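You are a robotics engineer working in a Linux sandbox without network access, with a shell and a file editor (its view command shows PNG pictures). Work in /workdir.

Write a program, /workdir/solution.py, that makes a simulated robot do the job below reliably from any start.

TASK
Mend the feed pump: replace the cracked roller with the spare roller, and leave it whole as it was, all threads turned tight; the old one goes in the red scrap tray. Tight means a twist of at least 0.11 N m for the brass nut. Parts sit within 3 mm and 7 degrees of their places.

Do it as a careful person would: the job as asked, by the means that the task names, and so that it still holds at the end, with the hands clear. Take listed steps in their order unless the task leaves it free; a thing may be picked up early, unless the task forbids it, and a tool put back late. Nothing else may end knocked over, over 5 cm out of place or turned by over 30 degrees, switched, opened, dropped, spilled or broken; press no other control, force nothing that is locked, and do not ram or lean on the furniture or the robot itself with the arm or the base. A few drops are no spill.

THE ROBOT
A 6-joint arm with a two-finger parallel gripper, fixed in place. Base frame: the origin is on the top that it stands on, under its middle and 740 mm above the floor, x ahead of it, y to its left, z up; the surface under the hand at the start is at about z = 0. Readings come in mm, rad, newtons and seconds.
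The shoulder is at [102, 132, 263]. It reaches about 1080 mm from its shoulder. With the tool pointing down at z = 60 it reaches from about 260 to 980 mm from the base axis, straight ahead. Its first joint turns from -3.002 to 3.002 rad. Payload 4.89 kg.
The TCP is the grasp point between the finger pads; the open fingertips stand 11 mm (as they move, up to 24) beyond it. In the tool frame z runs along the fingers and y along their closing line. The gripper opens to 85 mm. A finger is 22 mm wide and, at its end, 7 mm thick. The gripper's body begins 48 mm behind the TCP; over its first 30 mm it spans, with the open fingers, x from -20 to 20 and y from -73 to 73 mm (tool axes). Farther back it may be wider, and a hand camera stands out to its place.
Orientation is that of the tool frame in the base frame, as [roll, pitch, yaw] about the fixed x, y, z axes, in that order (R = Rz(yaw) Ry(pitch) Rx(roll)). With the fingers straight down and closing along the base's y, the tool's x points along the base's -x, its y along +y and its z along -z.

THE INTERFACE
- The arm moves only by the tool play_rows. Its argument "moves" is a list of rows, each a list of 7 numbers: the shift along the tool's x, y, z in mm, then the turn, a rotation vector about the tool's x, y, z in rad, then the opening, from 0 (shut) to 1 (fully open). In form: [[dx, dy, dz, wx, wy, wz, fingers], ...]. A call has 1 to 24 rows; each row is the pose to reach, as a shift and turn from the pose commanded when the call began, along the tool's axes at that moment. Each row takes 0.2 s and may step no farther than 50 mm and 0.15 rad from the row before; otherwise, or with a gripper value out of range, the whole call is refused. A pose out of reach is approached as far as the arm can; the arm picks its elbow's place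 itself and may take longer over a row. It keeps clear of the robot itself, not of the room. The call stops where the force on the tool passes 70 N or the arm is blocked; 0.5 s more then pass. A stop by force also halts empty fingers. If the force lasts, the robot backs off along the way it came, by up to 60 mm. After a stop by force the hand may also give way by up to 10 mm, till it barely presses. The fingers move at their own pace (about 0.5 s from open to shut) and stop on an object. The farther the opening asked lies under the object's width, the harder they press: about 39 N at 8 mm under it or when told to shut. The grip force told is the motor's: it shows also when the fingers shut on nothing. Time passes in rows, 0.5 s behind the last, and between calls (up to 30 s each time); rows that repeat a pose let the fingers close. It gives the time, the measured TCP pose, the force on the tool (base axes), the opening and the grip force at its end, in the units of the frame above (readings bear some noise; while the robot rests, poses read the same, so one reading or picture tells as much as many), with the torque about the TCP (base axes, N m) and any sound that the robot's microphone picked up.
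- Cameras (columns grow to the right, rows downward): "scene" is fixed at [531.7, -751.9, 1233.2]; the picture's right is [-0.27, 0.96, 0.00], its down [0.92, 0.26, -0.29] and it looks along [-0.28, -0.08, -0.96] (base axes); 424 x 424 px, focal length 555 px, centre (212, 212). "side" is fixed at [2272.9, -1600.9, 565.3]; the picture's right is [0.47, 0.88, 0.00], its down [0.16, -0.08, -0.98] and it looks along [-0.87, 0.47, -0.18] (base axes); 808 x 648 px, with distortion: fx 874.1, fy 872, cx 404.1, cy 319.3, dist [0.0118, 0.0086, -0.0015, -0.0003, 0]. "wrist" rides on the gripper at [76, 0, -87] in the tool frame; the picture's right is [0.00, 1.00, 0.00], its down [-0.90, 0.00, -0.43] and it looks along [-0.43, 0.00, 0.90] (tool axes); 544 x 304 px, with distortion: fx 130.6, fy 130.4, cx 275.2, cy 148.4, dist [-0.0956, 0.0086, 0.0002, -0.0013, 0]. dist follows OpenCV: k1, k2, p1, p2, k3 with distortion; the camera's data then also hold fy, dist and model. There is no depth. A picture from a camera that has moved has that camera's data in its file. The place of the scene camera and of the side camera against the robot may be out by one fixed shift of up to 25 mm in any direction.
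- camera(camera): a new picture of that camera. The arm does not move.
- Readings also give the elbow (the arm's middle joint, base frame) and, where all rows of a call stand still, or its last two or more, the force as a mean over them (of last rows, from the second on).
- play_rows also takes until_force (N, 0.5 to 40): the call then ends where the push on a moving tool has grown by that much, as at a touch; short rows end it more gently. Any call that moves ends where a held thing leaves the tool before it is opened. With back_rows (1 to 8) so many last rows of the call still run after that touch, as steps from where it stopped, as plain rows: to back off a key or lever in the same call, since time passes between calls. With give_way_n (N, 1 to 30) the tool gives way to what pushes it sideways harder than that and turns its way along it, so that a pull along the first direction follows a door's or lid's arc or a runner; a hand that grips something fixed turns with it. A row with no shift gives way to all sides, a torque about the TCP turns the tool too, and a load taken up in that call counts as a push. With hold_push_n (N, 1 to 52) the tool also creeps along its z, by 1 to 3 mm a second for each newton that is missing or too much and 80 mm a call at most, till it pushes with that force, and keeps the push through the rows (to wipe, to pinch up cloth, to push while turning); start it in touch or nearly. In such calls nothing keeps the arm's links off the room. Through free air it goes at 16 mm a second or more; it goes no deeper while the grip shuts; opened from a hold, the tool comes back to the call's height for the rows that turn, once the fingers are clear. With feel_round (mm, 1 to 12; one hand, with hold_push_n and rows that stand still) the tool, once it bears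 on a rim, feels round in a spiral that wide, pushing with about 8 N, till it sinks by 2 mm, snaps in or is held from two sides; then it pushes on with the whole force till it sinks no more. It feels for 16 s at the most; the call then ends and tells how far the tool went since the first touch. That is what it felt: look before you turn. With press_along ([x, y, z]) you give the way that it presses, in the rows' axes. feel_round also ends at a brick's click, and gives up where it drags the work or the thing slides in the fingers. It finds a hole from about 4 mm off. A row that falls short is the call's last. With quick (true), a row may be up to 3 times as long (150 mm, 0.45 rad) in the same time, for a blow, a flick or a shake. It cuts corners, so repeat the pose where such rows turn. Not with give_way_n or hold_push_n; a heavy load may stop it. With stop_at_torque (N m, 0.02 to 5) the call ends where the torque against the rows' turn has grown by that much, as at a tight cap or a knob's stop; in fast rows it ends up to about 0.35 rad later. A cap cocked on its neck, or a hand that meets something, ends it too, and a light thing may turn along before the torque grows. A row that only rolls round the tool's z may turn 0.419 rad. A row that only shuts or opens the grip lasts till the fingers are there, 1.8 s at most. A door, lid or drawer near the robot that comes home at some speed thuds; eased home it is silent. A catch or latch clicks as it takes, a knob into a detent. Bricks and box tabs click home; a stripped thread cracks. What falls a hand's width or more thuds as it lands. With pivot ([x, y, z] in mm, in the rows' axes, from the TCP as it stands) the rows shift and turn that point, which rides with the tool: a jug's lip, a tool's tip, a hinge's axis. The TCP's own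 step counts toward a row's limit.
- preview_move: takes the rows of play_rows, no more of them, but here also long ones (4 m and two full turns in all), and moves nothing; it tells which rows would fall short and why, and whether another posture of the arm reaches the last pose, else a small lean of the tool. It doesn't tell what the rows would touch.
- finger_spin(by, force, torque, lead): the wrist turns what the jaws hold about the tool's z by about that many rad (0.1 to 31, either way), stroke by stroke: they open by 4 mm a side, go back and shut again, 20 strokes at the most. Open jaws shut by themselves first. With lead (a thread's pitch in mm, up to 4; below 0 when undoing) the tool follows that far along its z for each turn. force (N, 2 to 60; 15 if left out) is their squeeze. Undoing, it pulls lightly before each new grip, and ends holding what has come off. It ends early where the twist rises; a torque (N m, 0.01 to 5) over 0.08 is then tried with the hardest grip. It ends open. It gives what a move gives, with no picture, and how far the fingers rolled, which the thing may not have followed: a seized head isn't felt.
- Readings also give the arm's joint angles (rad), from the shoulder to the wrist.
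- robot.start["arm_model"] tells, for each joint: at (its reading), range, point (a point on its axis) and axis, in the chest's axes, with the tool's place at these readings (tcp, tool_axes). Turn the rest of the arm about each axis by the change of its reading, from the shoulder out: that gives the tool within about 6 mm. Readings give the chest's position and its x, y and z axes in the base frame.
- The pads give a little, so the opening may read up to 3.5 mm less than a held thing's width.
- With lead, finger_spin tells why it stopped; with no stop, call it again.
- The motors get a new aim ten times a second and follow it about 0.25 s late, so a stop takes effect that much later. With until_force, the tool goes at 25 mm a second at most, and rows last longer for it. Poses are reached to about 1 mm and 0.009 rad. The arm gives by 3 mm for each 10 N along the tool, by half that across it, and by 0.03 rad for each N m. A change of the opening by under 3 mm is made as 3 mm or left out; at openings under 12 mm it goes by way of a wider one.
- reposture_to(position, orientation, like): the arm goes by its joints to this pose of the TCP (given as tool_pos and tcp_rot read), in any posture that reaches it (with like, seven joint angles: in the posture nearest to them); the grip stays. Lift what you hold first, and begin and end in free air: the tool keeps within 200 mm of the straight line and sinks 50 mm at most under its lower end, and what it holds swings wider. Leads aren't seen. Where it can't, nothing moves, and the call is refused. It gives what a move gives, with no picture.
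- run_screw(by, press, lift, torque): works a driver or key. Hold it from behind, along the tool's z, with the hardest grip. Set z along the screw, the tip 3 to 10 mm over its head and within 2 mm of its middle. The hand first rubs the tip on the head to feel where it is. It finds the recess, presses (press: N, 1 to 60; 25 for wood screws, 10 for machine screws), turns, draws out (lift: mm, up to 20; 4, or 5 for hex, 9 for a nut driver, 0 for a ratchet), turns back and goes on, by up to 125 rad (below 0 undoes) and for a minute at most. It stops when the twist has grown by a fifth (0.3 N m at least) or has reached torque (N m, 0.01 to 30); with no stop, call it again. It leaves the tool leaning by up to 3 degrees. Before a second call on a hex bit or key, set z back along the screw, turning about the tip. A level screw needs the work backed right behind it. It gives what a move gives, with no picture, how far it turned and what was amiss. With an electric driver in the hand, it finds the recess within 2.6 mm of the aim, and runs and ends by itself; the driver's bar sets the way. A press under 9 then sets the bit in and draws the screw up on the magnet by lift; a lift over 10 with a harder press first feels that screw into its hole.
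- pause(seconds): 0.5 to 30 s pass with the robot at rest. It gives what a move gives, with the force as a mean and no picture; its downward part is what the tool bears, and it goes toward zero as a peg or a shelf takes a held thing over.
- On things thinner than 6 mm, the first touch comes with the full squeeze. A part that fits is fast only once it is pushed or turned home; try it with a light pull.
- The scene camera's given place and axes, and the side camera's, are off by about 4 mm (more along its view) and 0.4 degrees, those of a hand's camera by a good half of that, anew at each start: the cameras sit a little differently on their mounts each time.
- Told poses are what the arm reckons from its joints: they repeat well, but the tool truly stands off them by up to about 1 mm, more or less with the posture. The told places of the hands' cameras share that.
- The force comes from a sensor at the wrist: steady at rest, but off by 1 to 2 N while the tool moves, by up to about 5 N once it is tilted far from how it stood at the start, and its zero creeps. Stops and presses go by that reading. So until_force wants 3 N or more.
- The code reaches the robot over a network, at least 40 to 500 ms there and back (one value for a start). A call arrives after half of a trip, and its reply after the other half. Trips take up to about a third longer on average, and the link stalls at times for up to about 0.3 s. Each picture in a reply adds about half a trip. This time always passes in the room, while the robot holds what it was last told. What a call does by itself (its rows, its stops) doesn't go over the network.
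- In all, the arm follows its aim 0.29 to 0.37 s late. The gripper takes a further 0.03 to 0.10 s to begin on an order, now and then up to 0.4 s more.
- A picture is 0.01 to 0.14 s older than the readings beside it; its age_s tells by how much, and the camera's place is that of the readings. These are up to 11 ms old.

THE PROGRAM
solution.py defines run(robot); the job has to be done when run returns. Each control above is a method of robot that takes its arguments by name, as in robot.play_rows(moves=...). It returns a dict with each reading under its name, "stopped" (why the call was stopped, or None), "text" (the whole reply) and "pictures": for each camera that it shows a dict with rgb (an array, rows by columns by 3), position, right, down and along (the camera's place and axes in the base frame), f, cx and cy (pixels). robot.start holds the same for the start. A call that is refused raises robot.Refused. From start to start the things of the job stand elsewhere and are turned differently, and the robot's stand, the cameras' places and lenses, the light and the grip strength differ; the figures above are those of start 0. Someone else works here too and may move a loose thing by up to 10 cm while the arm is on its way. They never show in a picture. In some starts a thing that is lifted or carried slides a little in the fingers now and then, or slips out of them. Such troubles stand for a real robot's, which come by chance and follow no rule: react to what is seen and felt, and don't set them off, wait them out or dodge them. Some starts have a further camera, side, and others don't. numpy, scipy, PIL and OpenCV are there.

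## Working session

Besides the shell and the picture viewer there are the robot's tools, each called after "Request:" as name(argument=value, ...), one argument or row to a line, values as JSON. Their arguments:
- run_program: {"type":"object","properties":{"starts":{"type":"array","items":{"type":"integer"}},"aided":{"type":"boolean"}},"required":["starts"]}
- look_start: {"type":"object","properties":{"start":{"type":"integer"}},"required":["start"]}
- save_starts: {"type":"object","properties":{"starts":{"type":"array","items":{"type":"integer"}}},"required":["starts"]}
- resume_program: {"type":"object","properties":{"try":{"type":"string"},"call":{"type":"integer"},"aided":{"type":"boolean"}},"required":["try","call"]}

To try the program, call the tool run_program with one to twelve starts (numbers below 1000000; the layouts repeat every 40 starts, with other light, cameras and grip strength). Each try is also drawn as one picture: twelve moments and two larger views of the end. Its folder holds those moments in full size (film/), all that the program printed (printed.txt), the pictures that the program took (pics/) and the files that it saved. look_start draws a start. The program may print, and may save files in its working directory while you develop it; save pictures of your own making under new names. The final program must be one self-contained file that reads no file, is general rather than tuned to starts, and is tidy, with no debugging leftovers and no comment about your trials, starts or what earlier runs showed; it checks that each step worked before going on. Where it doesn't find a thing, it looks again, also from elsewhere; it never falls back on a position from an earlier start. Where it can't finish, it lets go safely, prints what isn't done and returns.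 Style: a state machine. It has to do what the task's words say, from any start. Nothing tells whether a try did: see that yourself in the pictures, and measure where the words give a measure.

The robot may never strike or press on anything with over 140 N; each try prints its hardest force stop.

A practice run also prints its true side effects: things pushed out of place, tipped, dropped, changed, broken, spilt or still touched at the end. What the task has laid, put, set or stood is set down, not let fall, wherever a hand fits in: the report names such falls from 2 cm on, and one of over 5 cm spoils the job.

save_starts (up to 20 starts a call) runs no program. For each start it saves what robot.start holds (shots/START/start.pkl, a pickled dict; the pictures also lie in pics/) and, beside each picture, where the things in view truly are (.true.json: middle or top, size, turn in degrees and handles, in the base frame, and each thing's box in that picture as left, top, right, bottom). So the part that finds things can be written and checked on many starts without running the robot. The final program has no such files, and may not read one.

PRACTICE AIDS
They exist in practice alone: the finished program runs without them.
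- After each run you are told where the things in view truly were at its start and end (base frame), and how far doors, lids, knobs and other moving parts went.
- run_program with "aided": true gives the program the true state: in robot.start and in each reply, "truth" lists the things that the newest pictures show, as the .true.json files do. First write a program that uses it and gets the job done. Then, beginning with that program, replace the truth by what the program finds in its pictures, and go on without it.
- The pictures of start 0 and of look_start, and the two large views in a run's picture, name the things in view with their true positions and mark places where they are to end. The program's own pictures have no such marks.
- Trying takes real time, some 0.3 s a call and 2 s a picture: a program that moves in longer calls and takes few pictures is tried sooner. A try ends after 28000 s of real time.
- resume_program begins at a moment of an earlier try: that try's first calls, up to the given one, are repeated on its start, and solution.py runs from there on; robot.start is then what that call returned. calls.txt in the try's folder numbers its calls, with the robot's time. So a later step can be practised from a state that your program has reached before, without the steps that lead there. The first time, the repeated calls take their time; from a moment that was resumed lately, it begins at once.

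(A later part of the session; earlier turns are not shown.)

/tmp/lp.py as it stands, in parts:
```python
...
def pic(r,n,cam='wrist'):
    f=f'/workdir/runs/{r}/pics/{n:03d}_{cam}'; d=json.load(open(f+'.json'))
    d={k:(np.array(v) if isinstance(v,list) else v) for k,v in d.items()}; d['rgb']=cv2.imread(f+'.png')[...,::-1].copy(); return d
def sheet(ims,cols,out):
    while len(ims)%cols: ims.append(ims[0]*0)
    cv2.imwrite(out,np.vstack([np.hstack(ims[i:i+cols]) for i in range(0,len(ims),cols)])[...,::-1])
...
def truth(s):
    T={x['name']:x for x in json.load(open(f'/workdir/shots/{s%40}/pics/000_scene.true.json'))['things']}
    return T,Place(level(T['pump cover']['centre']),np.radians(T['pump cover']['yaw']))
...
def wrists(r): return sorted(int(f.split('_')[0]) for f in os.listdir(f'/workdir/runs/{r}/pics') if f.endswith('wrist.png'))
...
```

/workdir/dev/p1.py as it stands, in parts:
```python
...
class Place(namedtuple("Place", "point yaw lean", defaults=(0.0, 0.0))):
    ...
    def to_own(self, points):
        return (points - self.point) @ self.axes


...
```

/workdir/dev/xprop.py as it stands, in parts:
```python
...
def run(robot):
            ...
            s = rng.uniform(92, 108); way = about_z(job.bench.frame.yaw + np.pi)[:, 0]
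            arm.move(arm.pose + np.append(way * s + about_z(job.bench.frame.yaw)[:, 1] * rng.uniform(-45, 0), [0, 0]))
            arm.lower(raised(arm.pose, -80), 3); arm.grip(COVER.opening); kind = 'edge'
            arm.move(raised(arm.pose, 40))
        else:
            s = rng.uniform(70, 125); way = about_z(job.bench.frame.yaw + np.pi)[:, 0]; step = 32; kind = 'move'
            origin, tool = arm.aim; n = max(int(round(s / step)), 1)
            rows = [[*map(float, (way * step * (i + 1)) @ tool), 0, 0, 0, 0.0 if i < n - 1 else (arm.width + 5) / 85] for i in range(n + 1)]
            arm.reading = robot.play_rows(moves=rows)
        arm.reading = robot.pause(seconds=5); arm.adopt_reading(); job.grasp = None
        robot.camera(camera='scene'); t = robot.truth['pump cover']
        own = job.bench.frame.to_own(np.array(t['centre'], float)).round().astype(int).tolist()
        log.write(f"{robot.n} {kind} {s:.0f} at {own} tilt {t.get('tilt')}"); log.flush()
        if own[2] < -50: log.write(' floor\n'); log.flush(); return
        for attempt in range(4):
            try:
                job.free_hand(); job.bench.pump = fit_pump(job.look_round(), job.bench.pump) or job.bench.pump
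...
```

```bash
cd /workdir; grep -n finger_spin runs/046_start6018/calls.txt runs/046_start6021/calls.txt runs/046_start6026/calls.txt | cut -d: -f1,3; tail -42 runs/046_start6019/calls.txt | tr '\n' ';' | sed 's/play_rows/p/g'; cat > /tmp/v.py <<'E'
exec(open('/tmp/lp.py').read())
r='046_start6019'; T,F=truth(19); ims=[]
for n in wrists(r)[-12:]:
    p=pic(r,n); im=p['rgb'].copy(); cv2.putText(im,f"{n} {F.to_own(p['position']).round().astype(int)}",(5,20),0,0.6,(255,0,0),2); ims.append(im)
sheet(ims,3,'/tmp/v.png')
E
python3 /tmp/v.py
```

```text
runs/046_start6018/calls.txt:244 444.6 s finger_spin
runs/046_start6018/calls.txt:245 456.8 s finger_spin
runs/046_start6021/calls.txt:243 444.1 s finger_spin
runs/046_start6021/calls.txt:244 456.4 s finger_spin
runs/046_start6026/calls.txt:246 542.2 s finger_spin
runs/046_start6026/calls.txt:247 553.9 s finger_spin
291 517.5 s p;292 519.7 s p;293 521.1 s p;294 522.5 s p;295 524.6 s p;296 525.6 s p;297 527.6 s p;298 529.9 s p;299 531.3 s p;300 533.7 s p;301 537.7 s p;302 539.4 s p;303 540.8 s p;304 544.5 s p;305 546.4 s p;306 548.2 s p;307 580.2 s p;308 581.2 s p;309 582.9 s p;310 584.0 s p;311 585.1 s p;312 590.1 s p;313 591.5 s p;314 593.3 s p;315 596.9 s p;316 597.1 s camera;317 600.5 s p;318 600.7 s camera;319 602.6 s p;320 602.8 s camera;321 604.7 s p;322 604.9 s camera;323 606.9 s p;324 608.0 s p;325 612.2 s p;326 614.2 s p;327 617.0 s p;328 618.4 s p;329 619.6 s p;330 638.6 s p;331 640.0 s p;332 641.2 s p;
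```

View /tmp/v.png

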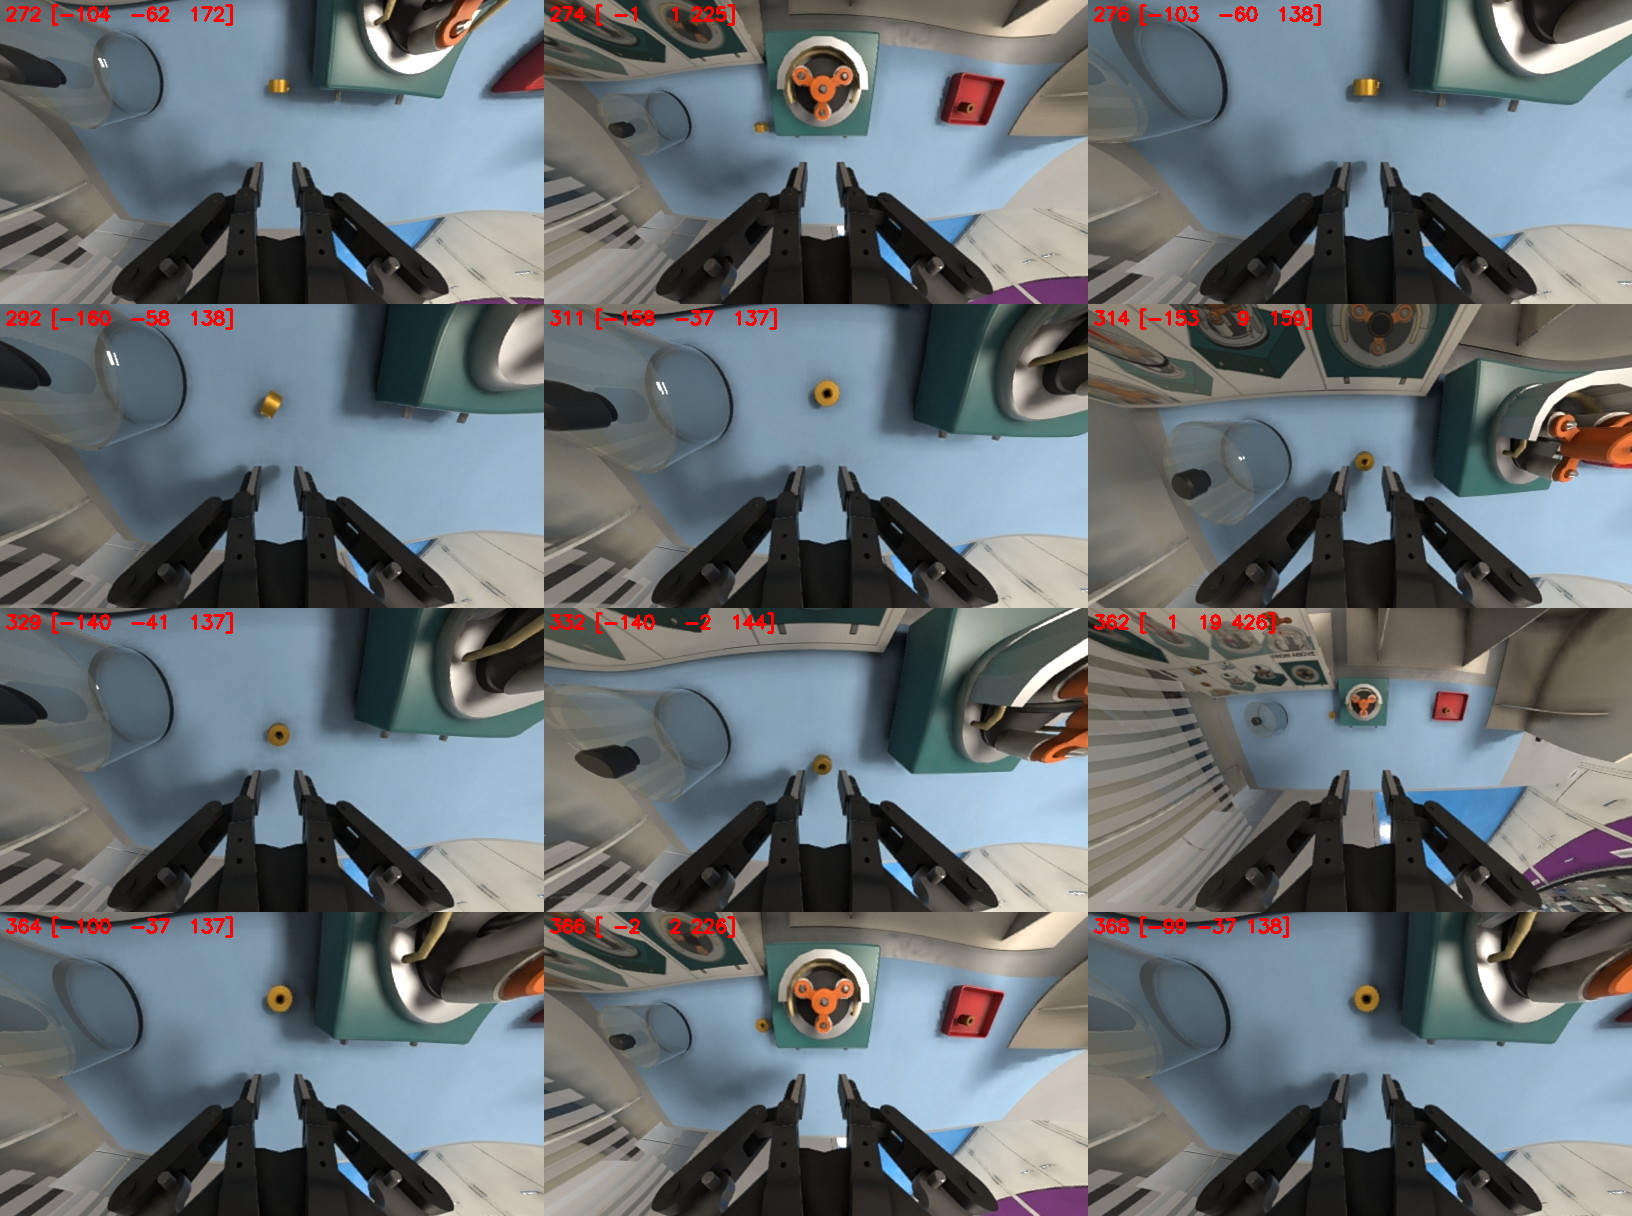

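View /workdir/runs/046_start6019/film.png

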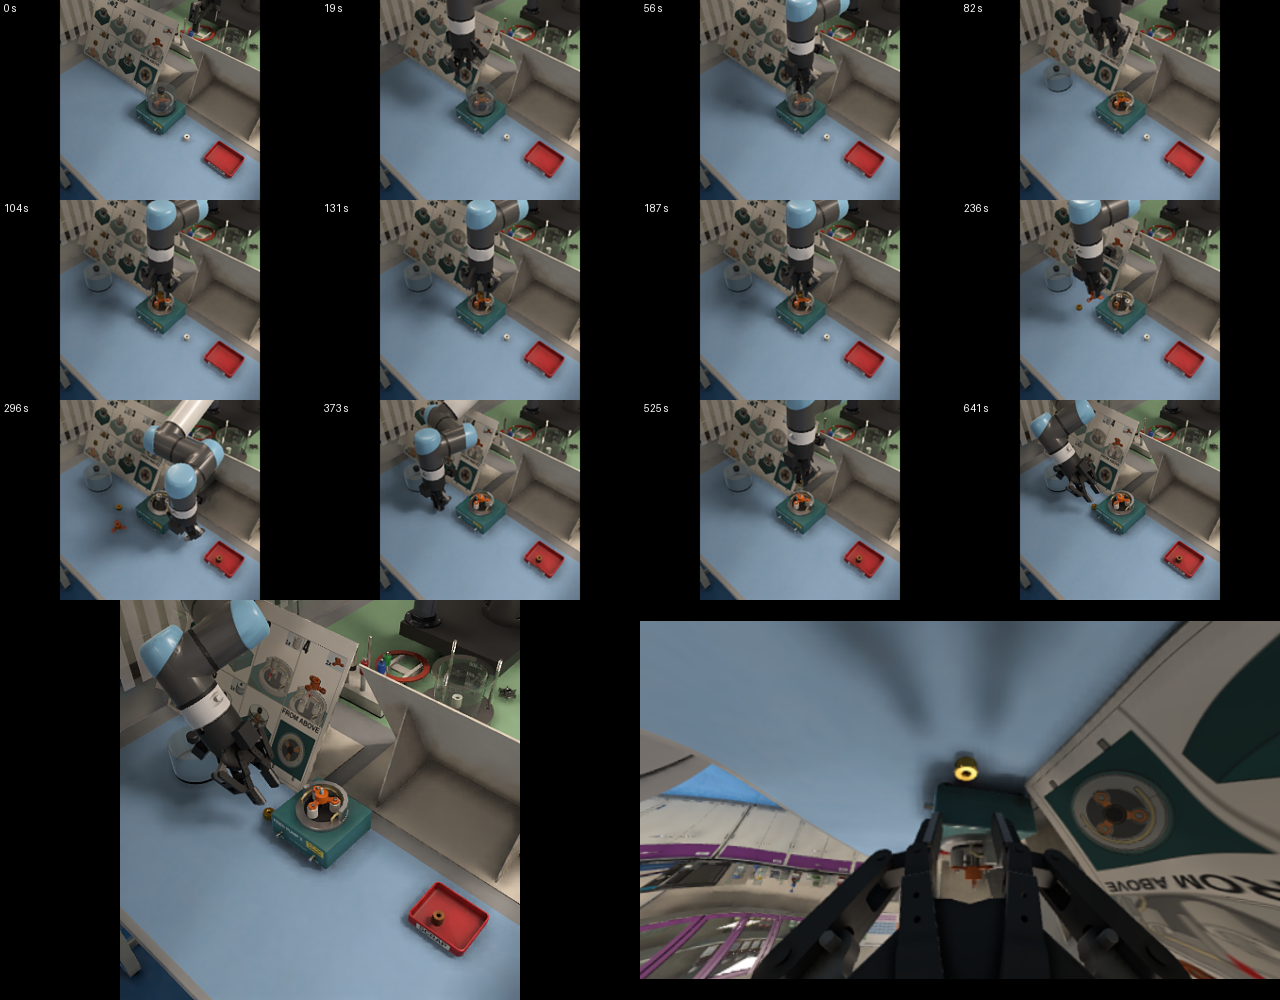

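```bash
cd /workdir; md5sum solution.py; ls runs | tail -30; ls runs/046_start6018; tail -20 runs/046_start6018/calls.txt; cat runs/046_start6018/printed.txt; cat dev/xres.py
```

```text
2af0acc792ba46d860d8fb0c68ccceae  solution.py
042_start5033
042_start5034
043_start0
043_start12
043_start8
043_start9
044_start0
045_start6001
045_start6003
045_start6005
045_start6006
045_start6007
045_start6008
045_start6011
045_start6012
045_start6014
045_start6016
045_start6034
046_start6017
046_start6018
046_start6019
046_start6021
046_start6022
046_start6023
046_start6024
046_start6025
046_start6026
046_start6027
046_start6029
046_start6053
calls.txt
film
film.png
pics
printed.txt
solution.py
256 468.1 s camera
257 470.2 s play_rows
258 472.1 s play_rows
259 474.0 s play_rows
260 475.3 s play_rows
261 476.4 s play_rows
262 478.4 s play_rows
263 479.7 s play_rows
264 481.2 s play_rows
265 483.1 s play_rows
266 485.0 s play_rows
267 490.5 s play_rows
268 493.6 s play_rows
269 497.3 s play_rows
270 499.4 s play_rows
271 500.7 s play_rows
272 501.9 s play_rows
273 503.2 s play_rows
274 503.2 s camera
275 504.5 s play_rows
The pump is mended.

def run(robot):
    _R[0] = robot = Logged(robot)
    job = Job(robot); job.arm.grip(42); a, b = [1.33, 1.26, 0.03],[-0.03, 0.11, -0.15]
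    job.mount = np.append(a, np.radians(b))
    job.bench = Bench(job.find_pump()); job.bench.fitted.discard(COVER); job.look_round(); job.search(SPARE)
    job.in_doubt = COVER
    STEPS[:] = [State.FIT_COVER, State.WITHDRAW, State.DONE]
    print('seen', np.degrees(job.locate(COVER).lean))
    job.run()
```

```bash
cd /workdir; cat dev/p3.py
```

```text
# ---------------------------------------------------------------------------- the job

class State(Enum):
    SURVEY = "find the pump, the tray and the spare roller"
    CALIBRATE = "measure the wrist camera's mount"
    REMOVE_COVER = "take the cover off"
    REMOVE_NUT = "unscrew the brass nut"
    REMOVE_RETAINER = "lift the retainer off"
    SCRAP_ROLLER = "put the cracked roller in the scrap tray"
    FIT_ROLLER = "fit the spare roller"
    FIT_RETAINER = "put the retainer back"
    FIT_NUT = "screw the brass nut on tight"
    FIT_COVER = "press the cover home"
    WITHDRAW = "take the hand clear"
    RECOVER = "free the hand and look round again"
    GIVE_UP = "let go safely"
    DONE = "nothing"


STEPS = [state for state in State if state not in (State.RECOVER, State.GIVE_UP)]
HIGH = 340.0
VANTAGES = ((0, 16, HIGH), (-190, -30, 220), (190, -10, 220), (0, -110, 220))
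NUDGES = ((0, 0), (1.8, 0), (-1.8, 0), (0, 1.8), (0, -1.8))
FINE, ROUGH = 10.0, 28.0  # how far a part's height may be out, before and after a mishap
TIGHTENING_TORQUE = 0.18  # some of it is lost in the fingers; 0.11 N m has to reach the nut


def above_head(pose):
    return at_height(pose, max(pose[2] + 32, STUD_TOP + 42))


class Job:
    """Each state has a method of its name, which may be begun again after a Trouble."""

    TRIES = 5

    def __init__(self, robot):
        self.robot, self.arm = robot, Arm(robot)
        self.mount, self.mat_tint, self.bench = NO_CORRECTION, None, None
        self.grasp = None  # what the hand holds
        self.in_doubt = None  # the loose part that was being handled
        self.pin = 0  # the one that bore the cracked roller
        self.nut_top = UP  # the nut's ends look alike, but it only threads one way up

    def run(self):
        state, step, troubles = STEPS[0], 0, 0
        while state is not State.DONE:
            try:
                getattr(self, state.name.lower())()
            except (Trouble, self.robot.Refused) as trouble:
                print(f"Could not {state.value}: {trouble}")
                troubles += 1
                if state is State.GIVE_UP:
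                    break
                state = State.RECOVER if troubles < self.TRIES else State.GIVE_UP
                continue
            if state is State.GIVE_UP:
                break
            if state is not State.RECOVER:
                step, troubles = step + 1, 0
            state = STEPS[step]
        left = [state.value for state in STEPS[step:-1]]
        print("Not done: " + "; ".join(left) if left else "The pump is mended.")

    # ------------------------------------------------------------------------ states

    def survey(self):
        self.arm.grip(COVER.opening)
        self.bench = Bench(self.find_pump())
        self.look_round()
        self.search(SPARE)

    def calibrate(self):
        """The cover's knob, seen from all sides, tells how the camera sits on the hand."""
        knob, sightings = self.sight(COVER), []
        from_above = [(turn, CAMERA_SIDE) for turn in (-QUARTER, 0, QUARTER)]
        for turn, back in from_above + [(turn, 0) for turn in (1.1, 0, -1.2, -2.4)]:
            yaw = self.bench.facing + turn
            self.travel(tool_pose(knob.point + about_z(yaw) @ [-back, 0, 52], yaw))
            view = self.look()
            seen = match(view, COVER, knob, 8)
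            if seen.sure:
                sightings.append((view.picture, view.project(seen.place.point), seen.place.point))
        if len(sightings) < 5:
            raise Trouble("the knob is not seen from all sides")
        mount, misfit = solve_mount(sightings, COVER.seat)
        if misfit > 0.8:
            raise Trouble("the views of the knob do not agree")
        self.mount = mount

    def remove_cover(self):
        if COVER in self.bench.fitted:
            self.look_round()
            self.take(COVER, self.sight(COVER))
            self.lift_out()
            self.park()

    def remove_nut(self):
        if NUT in self.bench.fitted:
            self.look_round()
            self.take(NUT, self.sight(NUT))
            self.unscrew()
            self.lift_out()
            self.park()

    def remove_retainer(self):
        if RETAINER in self.bench.fitted:
            self.look_round()
            self.take(RETAINER, self.sight(RETAINER))
            self.lift_out()
            self.park()

    def scrap_roller(self):
        bench = self.bench
        if CRACKED in bench.fitted:
            view = self.look_down(level(bench.pump.point, CRACKED.seat))
            rings = bench.pump.to_base(PINS[:, None] + 6.5 * circle(12) + (CRACKED.seat + ROLLER.high) * UP)
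            self.pin = view.colour_at(CRACKED.colour, rings).mean(1).argmax()
            self.sight(self.rotor())
            self.take(CRACKED, self.seat(CRACKED))
            self.lift_out()
        elif bench.past_tray(self.locate(CRACKED).point) > 0:
            self.fetch(CRACKED)
        if self.grasp:
            bench.tray = spot_tray(self.look_down(bench.tray, 70), bench.tray, 200)
            self.set_down(bench.plan_scrapping(self.grasp))
        if bench.past_tray(self.locate(CRACKED).point) > 0:
            raise Trouble("the cracked roller is not in the tray")

    def fit_roller(self):
        if SPARE not in self.bench.fitted:
            self.sight(self.rotor())
            self.fetch(SPARE, slant=0.35)
            self.insert(force=20, slack=7)
            self.leave_fitted()
        self.check_fitted(SPARE)

    def fit_retainer(self):
        if RETAINER not in self.bench.fitted:
            self.sight(self.rotor())
            self.fetch(RETAINER)
            self.check_grasp()
            self.insert(force=20, slack=4.2)
            self.leave_fitted()
        self.check_fitted(RETAINER)

    def fit_nut(self):
        arm, begun = self.arm, NUT in self.bench.fitted
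        if begun:
            on_stud = self.sight(NUT)
            self.take(NUT, on_stud._replace(point=on_stud.point + THREAD / 2 * UP))
        else:
            self.sight(RETAINER)
            self.fetch(NUT)
            self.insert(force=6, slack=THREAD + 3)
        top = arm.position[2]
        self.start_thread()
        self.screw_down()
        jammed = not begun and top - arm.position[2] < THREAD / 2
        self.leave_fitted()
        if jammed:
            self.remove_nut()
            raise Trouble("the nut jammed above its seat")
        self.check_fitted(NUT)

    def fit_cover(self):
        arm = self.arm
        if COVER in self.bench.fitted:
            self.take(COVER, self.sight(COVER))
        else:
            self.sight(NUT)
            self.fetch(COVER)
            arm.heard = ""
            self.insert(force=8, slack=7)
        for force in (30, 50, 50):
            if "snap" not in arm.heard:
                arm.press(force)
        if "snap" not in arm.heard:
            raise Trouble("the cover does not snap home")
        self.leave_fitted()
        self.check_fitted(COVER)

    def withdraw(self):
        self.travel(self.bench.viewpoint(self.bench.pump.point, 280, self.arm.opening, None))

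    def recover(self):
        self.free_hand()
        if not self.bench:
            return
        bench, part = self.bench, self.in_doubt
        bench.pump = fit_pump(self.look_round(), bench.pump) or self.find_pump()
        if part and part not in bench.loose and self.in_seat(part):
            bench.fitted.add(part)
        elif part:
            bench.fitted.discard(part)
            if bench.floor(self.locate(part).point) >= BODY_TOP:
                self.pick_up(part)
                self.park(ROUGH)

    def give_up(self):
        try:
            self.free_hand()
        except Trouble:
            self.arm.lower(at_height(self.arm.pose, TIP + 2), 5)
            self.arm.grip(COVER.opening)
        self.arm.move(raised(self.arm.pose, 50))

    # ------------------------------------------------------------------------ looking

    def picture(self, camera):
        return self.robot.camera(camera=camera)["pictures"][camera]

    def look(self):
        return View(self.picture("wrist"), self.mount, self.mat_tint)

    def look_down(self, point, height=45.0):
        self.travel(self.bench.viewpoint(point, height, self.arm.width, self.grasp))
        return self.look()

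    def look_from_high(self, point):
        """Swing round the shoulder, above everything on the bench, till the camera is over a point."""
        arm = self.arm
        arm.rise(HIGH)
        start, goal = bearing(arm.pose), bearing(point)
        radius = min(apart(point, SHOULDER) + 60, 820)
        for angle in np.linspace(start, goal, 2 + int(abs(goal - start) / 0.8))[1:]:
            arm.move(tool_pose(level(SHOULDER, HIGH) + about_z(angle) @ [radius, 0, 0], angle + np.pi))
        return self.look()

    def find_pump(self):
        def spots():
            scene = self.picture("scene")
            for tint in (MAT_TINT, None):
                yield from spot_pump(View(scene, mat_tint=tint))[:2]
            for angle in (-1.4, -0.9, -0.4, 0.1, 0.6):
                yield from spot_pump(self.look_from_high(SHOULDER + about_z(angle) @ [760, 0, 0]))[:1]

        for spot in spots():
            view = self.look_from_high(spot)
            for point in spot_pump(view)[:2]:
                pump = apart(point, spot) < 150 and fit_pump(view, Place(point, bearing(point) + QUARTER))
                if pump:
                    self.mat_tint = view.mat_tint
                    return pump
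        raise Trouble("the pump is not to be seen")

    def look_round(self):
        """A view of the whole mat, which shows where the tray and the nearest card stand, and
        whether a loose part has been moved."""
        bench = self.bench
        view = self.look_down(bench.frame.to_base(VANTAGES[0]), 0)
        bench.tray = spot_tray(view, bench.frame.to_base([200, -60, 0]), 260)
        bench.measure_card(view)
        for part, place in list(bench.loose.items()):
            if not match(view, part, place, 5).sure:
                self.locate(part)
        return view

    def search(self, part):
        """Look closely at each likely spot, as seen from one side after the other."""
        bench, tried = self.bench, []
        for vantage in VANTAGES:
            spots = self.likely_spots(self.look_down(bench.frame.to_base(vantage), 0), part)
            for spot in [spot for spot in spots if all(apart(spot, other) > 6 for other in tried)][:4]:
                tried.append(spot)
                with contextlib.suppress(NoRoom):
                    if self.measure(part, spot, 80, 12):
                        return bench.loose[part]
        raise Trouble(f"the {part.name} is not to be seen")

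    def likely_spots(self, view, part):
        return self.bench.likely_spots(view, part, hand_spheres(self.arm.pose, self.arm.width))

    def measure(self, part, point, height, reach, scope=130.0):
        """Look down on a point from a height; tells whether the part is found. If it shows aside
        of the point, within scope, it is looked at again from right above."""
        view = self.look_down(level(point, self.bench.floor(point) + part.rest()), height)
        self.bench.loose.pop(part, None)
        if self.recognise(view, part, point, reach):
            return True
        aside = [spot for spot in self.likely_spots(view, part) if apart(spot, point) < scope]
        return any(self.recognise(view, part, spot, 12)
                   and self.measure(part, self.bench.loose[part].point, height, 12, 0) for spot in aside[:3])

    def recognise(self, view, part, point, reach):
        """Tells whether the picture shows the loose part near a point, and notes its place."""
        seen = match_loose(view, part, point, self.bench.floor(point), reach)
        if not seen.sure or self.bench.mistaken(part, seen.place.point):
            return False
        self.bench.loose[part] = seen.place.end_towards(self.nut_top) if part is NUT else seen.place
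        return True

    def locate(self, part):
        """Measure a loose part where it was last seen; search for it if it is not there."""
        loose = self.bench.loose
        return loose[part] if part in loose and self.measure(part, loose[part].point, 45, 8) else self.search(part)

    def seat(self, part):
        pump = self.bench.pump
        if part in (CRACKED, SPARE):
            return Place(pump.to_base(PINS[self.pin] + part.seat * UP), pump.yaw + self.pin * THIRD)
        return Place(level(pump.point, part.seat), pump.yaw)

    def rotor(self):
        return rollers_on([pin for pin in range(3) if pin != self.pin or SPARE in self.bench.fitted])

    def sight(self, part):
        """Look straight down on a part on the pump's axis, and take the pump's place from it."""
        guess = self.seat(part)
        seen = match(self.look_down(guess.point), part, guess, 12, 0.2 if part.symmetry else 0)
        if not seen.sure:
            raise Trouble(f"the {part.name} is not to be seen in the pump")
        self.bench.pump = Place(level(seen.place.point), seen.place.yaw)
        return seen.place

    def in_seat(self, part):
        view = self.look_down(level(self.bench.pump.point, part.seat), 40 + part.rest() / 2)
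        return match(view, part, self.seat(part), 6).sure

    def check_fitted(self, part):
        if not self.in_seat(part):
            raise Trouble(f"the {part.name} is not to be seen in its seat")
        self.in_doubt = None

    def check_grasp(self):
        """See how far the held part has turned in the fingers."""
        part, pose = self.grasp.part, self.over_seat()
        self.travel(raised(pose, 10))
        expected = self.grasp.place(np.append(self.arm.position, self.arm.pose[3:]))
        seen = match(self.look(), part, expected, 5, 0.2, PLUMB)
        self.grasp = self.grasp._replace(axes=self.grasp.axes @ about_z(seen.place.yaw - expected.yaw))

    # ------------------------------------------------------------------------ handling

    def travel(self, goal):
        for corner in self.bench.route(self.arm.pose, goal, self.arm.width, self.grasp):
            self.arm.move(corner)

    def holds(self, grasp):
        return not self.arm.opening and -13 < self.arm.width - grasp.width < 6

    def take(self, part, place, plan=None, slack=0.0):
        """Grip a part, after a last look from just above it; the fingers may end short by slack."""
        arm = self.arm
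        grasp, pose = plan or grasp_of(part, place, place.yaw + QUARTER)
        arm.grip(part.opening)
        self.travel(above_head(pose) if part in self.bench.fitted else drawn_back(pose, 32 + slack))
        if not slack:
            seen = match(self.look(), part, place, 6)
            if seen.score < 0.07 or apart(seen.place.point, place.point) > 5:
                raise Trouble(f"the {part.name} is no longer where it was seen")
        arm.align(drawn_back(pose, 18 + slack))
        if arm.lower(pose, 6, 3) and arm.pose[2] > pose[2] + slack:
            raise Trouble(f"the fingers met something on their way to the {part.name}")
        arm.grip(0)
        if not self.holds(grasp):
            raise Trouble(f"the fingers did not close on the {part.name}")
        self.grasp = grasp

    def pick_up(self, part):
        """Lift a loose part from where it was just measured; tells whether it stood well there."""
        bench, place = self.bench, self.bench.loose[part]
        awkward = place.lean or bench.floor(place.point) >= BODY_TOP
        self.take(part, place, bench.plan_grasp(part, place), FINE if place.lean else ROUGH if awkward else 0)
        del bench.loose[part]
        self.arm.move(raised(self.arm.pose, 20), 10)
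        return not awkward

    def fetch(self, part, slant=0.0):
        """Pick up a loose part. If it has fallen over, lies on the pump or takes more than this
        slant of the hand, it is first stood where it is easier to get at."""
        self.in_doubt = part
        self.locate(part)
        for _ in range(6):
            if self.pick_up(part) and 0 <= self.grasp.tilt <= slant or part is CRACKED:
                return
            self.park(ROUGH)
        raise Trouble(f"the {part.name} cannot be taken from above")

    def unscrew(self):
        arm = self.arm
        for _ in range(12):
            arm.roll_to(-WRIST_ROLL, PITCH)
            if not arm.tug():
                return
            arm.grip(NUT.opening)
            arm.roll_to(WRIST_ROLL)
            arm.grip(0)
        raise Trouble("the nut does not come off")

    def start_thread(self):
        """Turn the nut under a light push till it is fast. Upside down, it slides along the stud."""
        arm, grasp = self.arm, self.grasp
        self.bench.fitted.discard(NUT)
        for _ in range(4):
            if grasp.place(arm.pose).point[2] < NUT.seat + THREAD / 3:
                self.grasp = grasp._replace(axes=grasp.axes @ about_y(np.pi), lean=np.pi)
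                raise Trouble("the nut is upside down")
            arm.follow([raised(arm.pose, -1.5)] * 3)
            arm.roll_to(-WRIST_ROLL)
            arm.roll_to(WRIST_ROLL, PITCH, stop_at_torque=0.12)
            if arm.tug():
                self.bench.fitted.add(NUT)
                return
            arm.roll_to(-WRIST_ROLL, PITCH / 2)
            arm.lower(raised(arm.pose, -THREAD), 4)
        raise Trouble("the nut does not take the thread")

    def screw_down(self):
        """Run the nut most of the way down in long strokes, then tighten it."""
        arm = self.arm
        for _ in range(5):
            arm.grip(NUT.opening)
            arm.roll_to(-WRIST_ROLL)
            arm.grip(0)
            if arm.roll_to(WRIST_ROLL, PITCH, stop_at_torque=0.12):
                break
        if not any(arm.tighten(TIGHTENING_TORQUE) for _ in range(10)):
            raise Trouble("the nut does not come tight")

    def lift_out(self):
        arm, part = self.arm, self.grasp.part
        seated = arm.pose
        stopped = arm.follow(line(seated, raised(seated, 30), 2 if part is COVER else 4))
        if not stopped and arm.push < -8:
            arm.move(seated, 2)
            raise Trouble(f"the {part.name} sticks")
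        self.bench.fitted.remove(part)
        self.in_doubt = part
        if stopped:
            raise Trouble(f"the {part.name} was lost ({stopped})")
        arm.move(at_height(seated, max(arm.pose[2], self.over_seat()[2] + 10)), 12)
        arm.move(raised(self.over_seat(), 10))

    def over_seat(self):
        """The pose in which the held part hangs over its seat, clear of its pin or the stud."""
        part, seat = self.grasp.part, self.seat(self.grasp.part)
        yaw = seat.yaw + QUARTER
        if part.symmetry:
            yaw += wrap(seat.yaw - self.grasp.place(self.grasp.pose(seat.point, yaw)).yaw, part.symmetry)
        top = PIN_TOP if part in (CRACKED, SPARE) else STUD_TOP
        return self.grasp.pose(level(seat.point, top + 8 + part.rest()), yaw)

    def insert(self, force, slack):
        """Lower the held part till it bears within slack of its seat; if it catches, try beside."""
        arm, part, over = self.arm, self.grasp.part, self.over_seat()
        seated = over[2] + part.seat - self.grasp.place(over).point[2]
        self.travel(raised(over, 10))
        for x, y in NUDGES:
            arm.align(over + np.append(about_z(over[3]) @ [x, y, 0], [0, 0]))
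            arm.lower(at_height(arm.pose, seated - 4 - 0.6 * force), force)
            height = arm.position[2] - seated
            if -3 < height < slack:
                return
            arm.move(at_height(arm.pose, over[2] + 8), 8)
            if height < 0:
                break
        raise Trouble(f"the {part.name} does not go into its seat")

    def leave_fitted(self):
        arm, part, self.grasp = self.arm, self.grasp.part, None
        self.bench.fitted.add(part)
        arm.grip(part.opening)
        arm.move(above_head(arm.pose), 12)

    def set_down(self, pose, doubt=FINE):
        """Lower the held part till it bears, and let go. A retainer that comes down on its edge
        is first drawn over towards its underside."""
        arm, grasp = self.arm, self.grasp
        self.travel(raised(pose, ROUGH + 10))
        arm.move(raised(pose, ROUGH), 10)
        touched = arm.lower(raised(pose, -doubt), 4, 1.5)
        if doubt < ROUGH and arm.pose[2] > pose[2] + doubt:
            self.bench.shunned.append(grasp.place(pose).point)
            arm.retreat(20)
            raise Trouble(f"something is in the way of the {grasp.part.name}")
        if touched and grasp.part is RETAINER and grasp.lean_held > grasp.lean + 1:
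            arm.drag(36, 10)
        self.bench.loose[grasp.part], self.grasp = grasp.place(arm.pose), None
        if grasp.part is NUT:
            self.nut_top = self.bench.loose[NUT].axes[:, 2]
        arm.grip(grasp.part.opening)
        arm.retreat(doubt + 22)
        if not touched:
            raise Trouble(f"the {grasp.part.name} was not felt to touch down")

    def park(self, doubt=FINE):
        part = self.grasp.part
        self.set_down(self.bench.plan_parking(self.grasp, self.arm.pose), doubt)
        self.locate(part)

    def free_hand(self):
        """Leave what is fast in the pump, set down what is loose, and rise."""
        arm, grasp = self.arm, self.grasp
        arm.adopt_reading()
        if grasp and self.holds(grasp) and grasp.part not in self.bench.fitted:
            if apart(arm.pose, self.bench.pump.point) < HEAD_RADIUS:
                arm.move(at_height(arm.pose, max(arm.pose[2], self.over_seat()[2] + 10)), 6)
            self.set_down(self.bench.plan_parking(grasp, arm.pose), ROUGH)
        else:
            self.grasp = None
            if not arm.opening:
                arm.grip(max(arm.width + 10, SPARE.opening))
            if self.bench and apart(arm.pose, self.bench.pump.point) < HEAD_RADIUS:
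                arm.move(above_head(arm.pose), 12)
            elif arm.pose[2] < 110:
                arm.retreat(32)


def run(robot):
    Job(robot).run()
```

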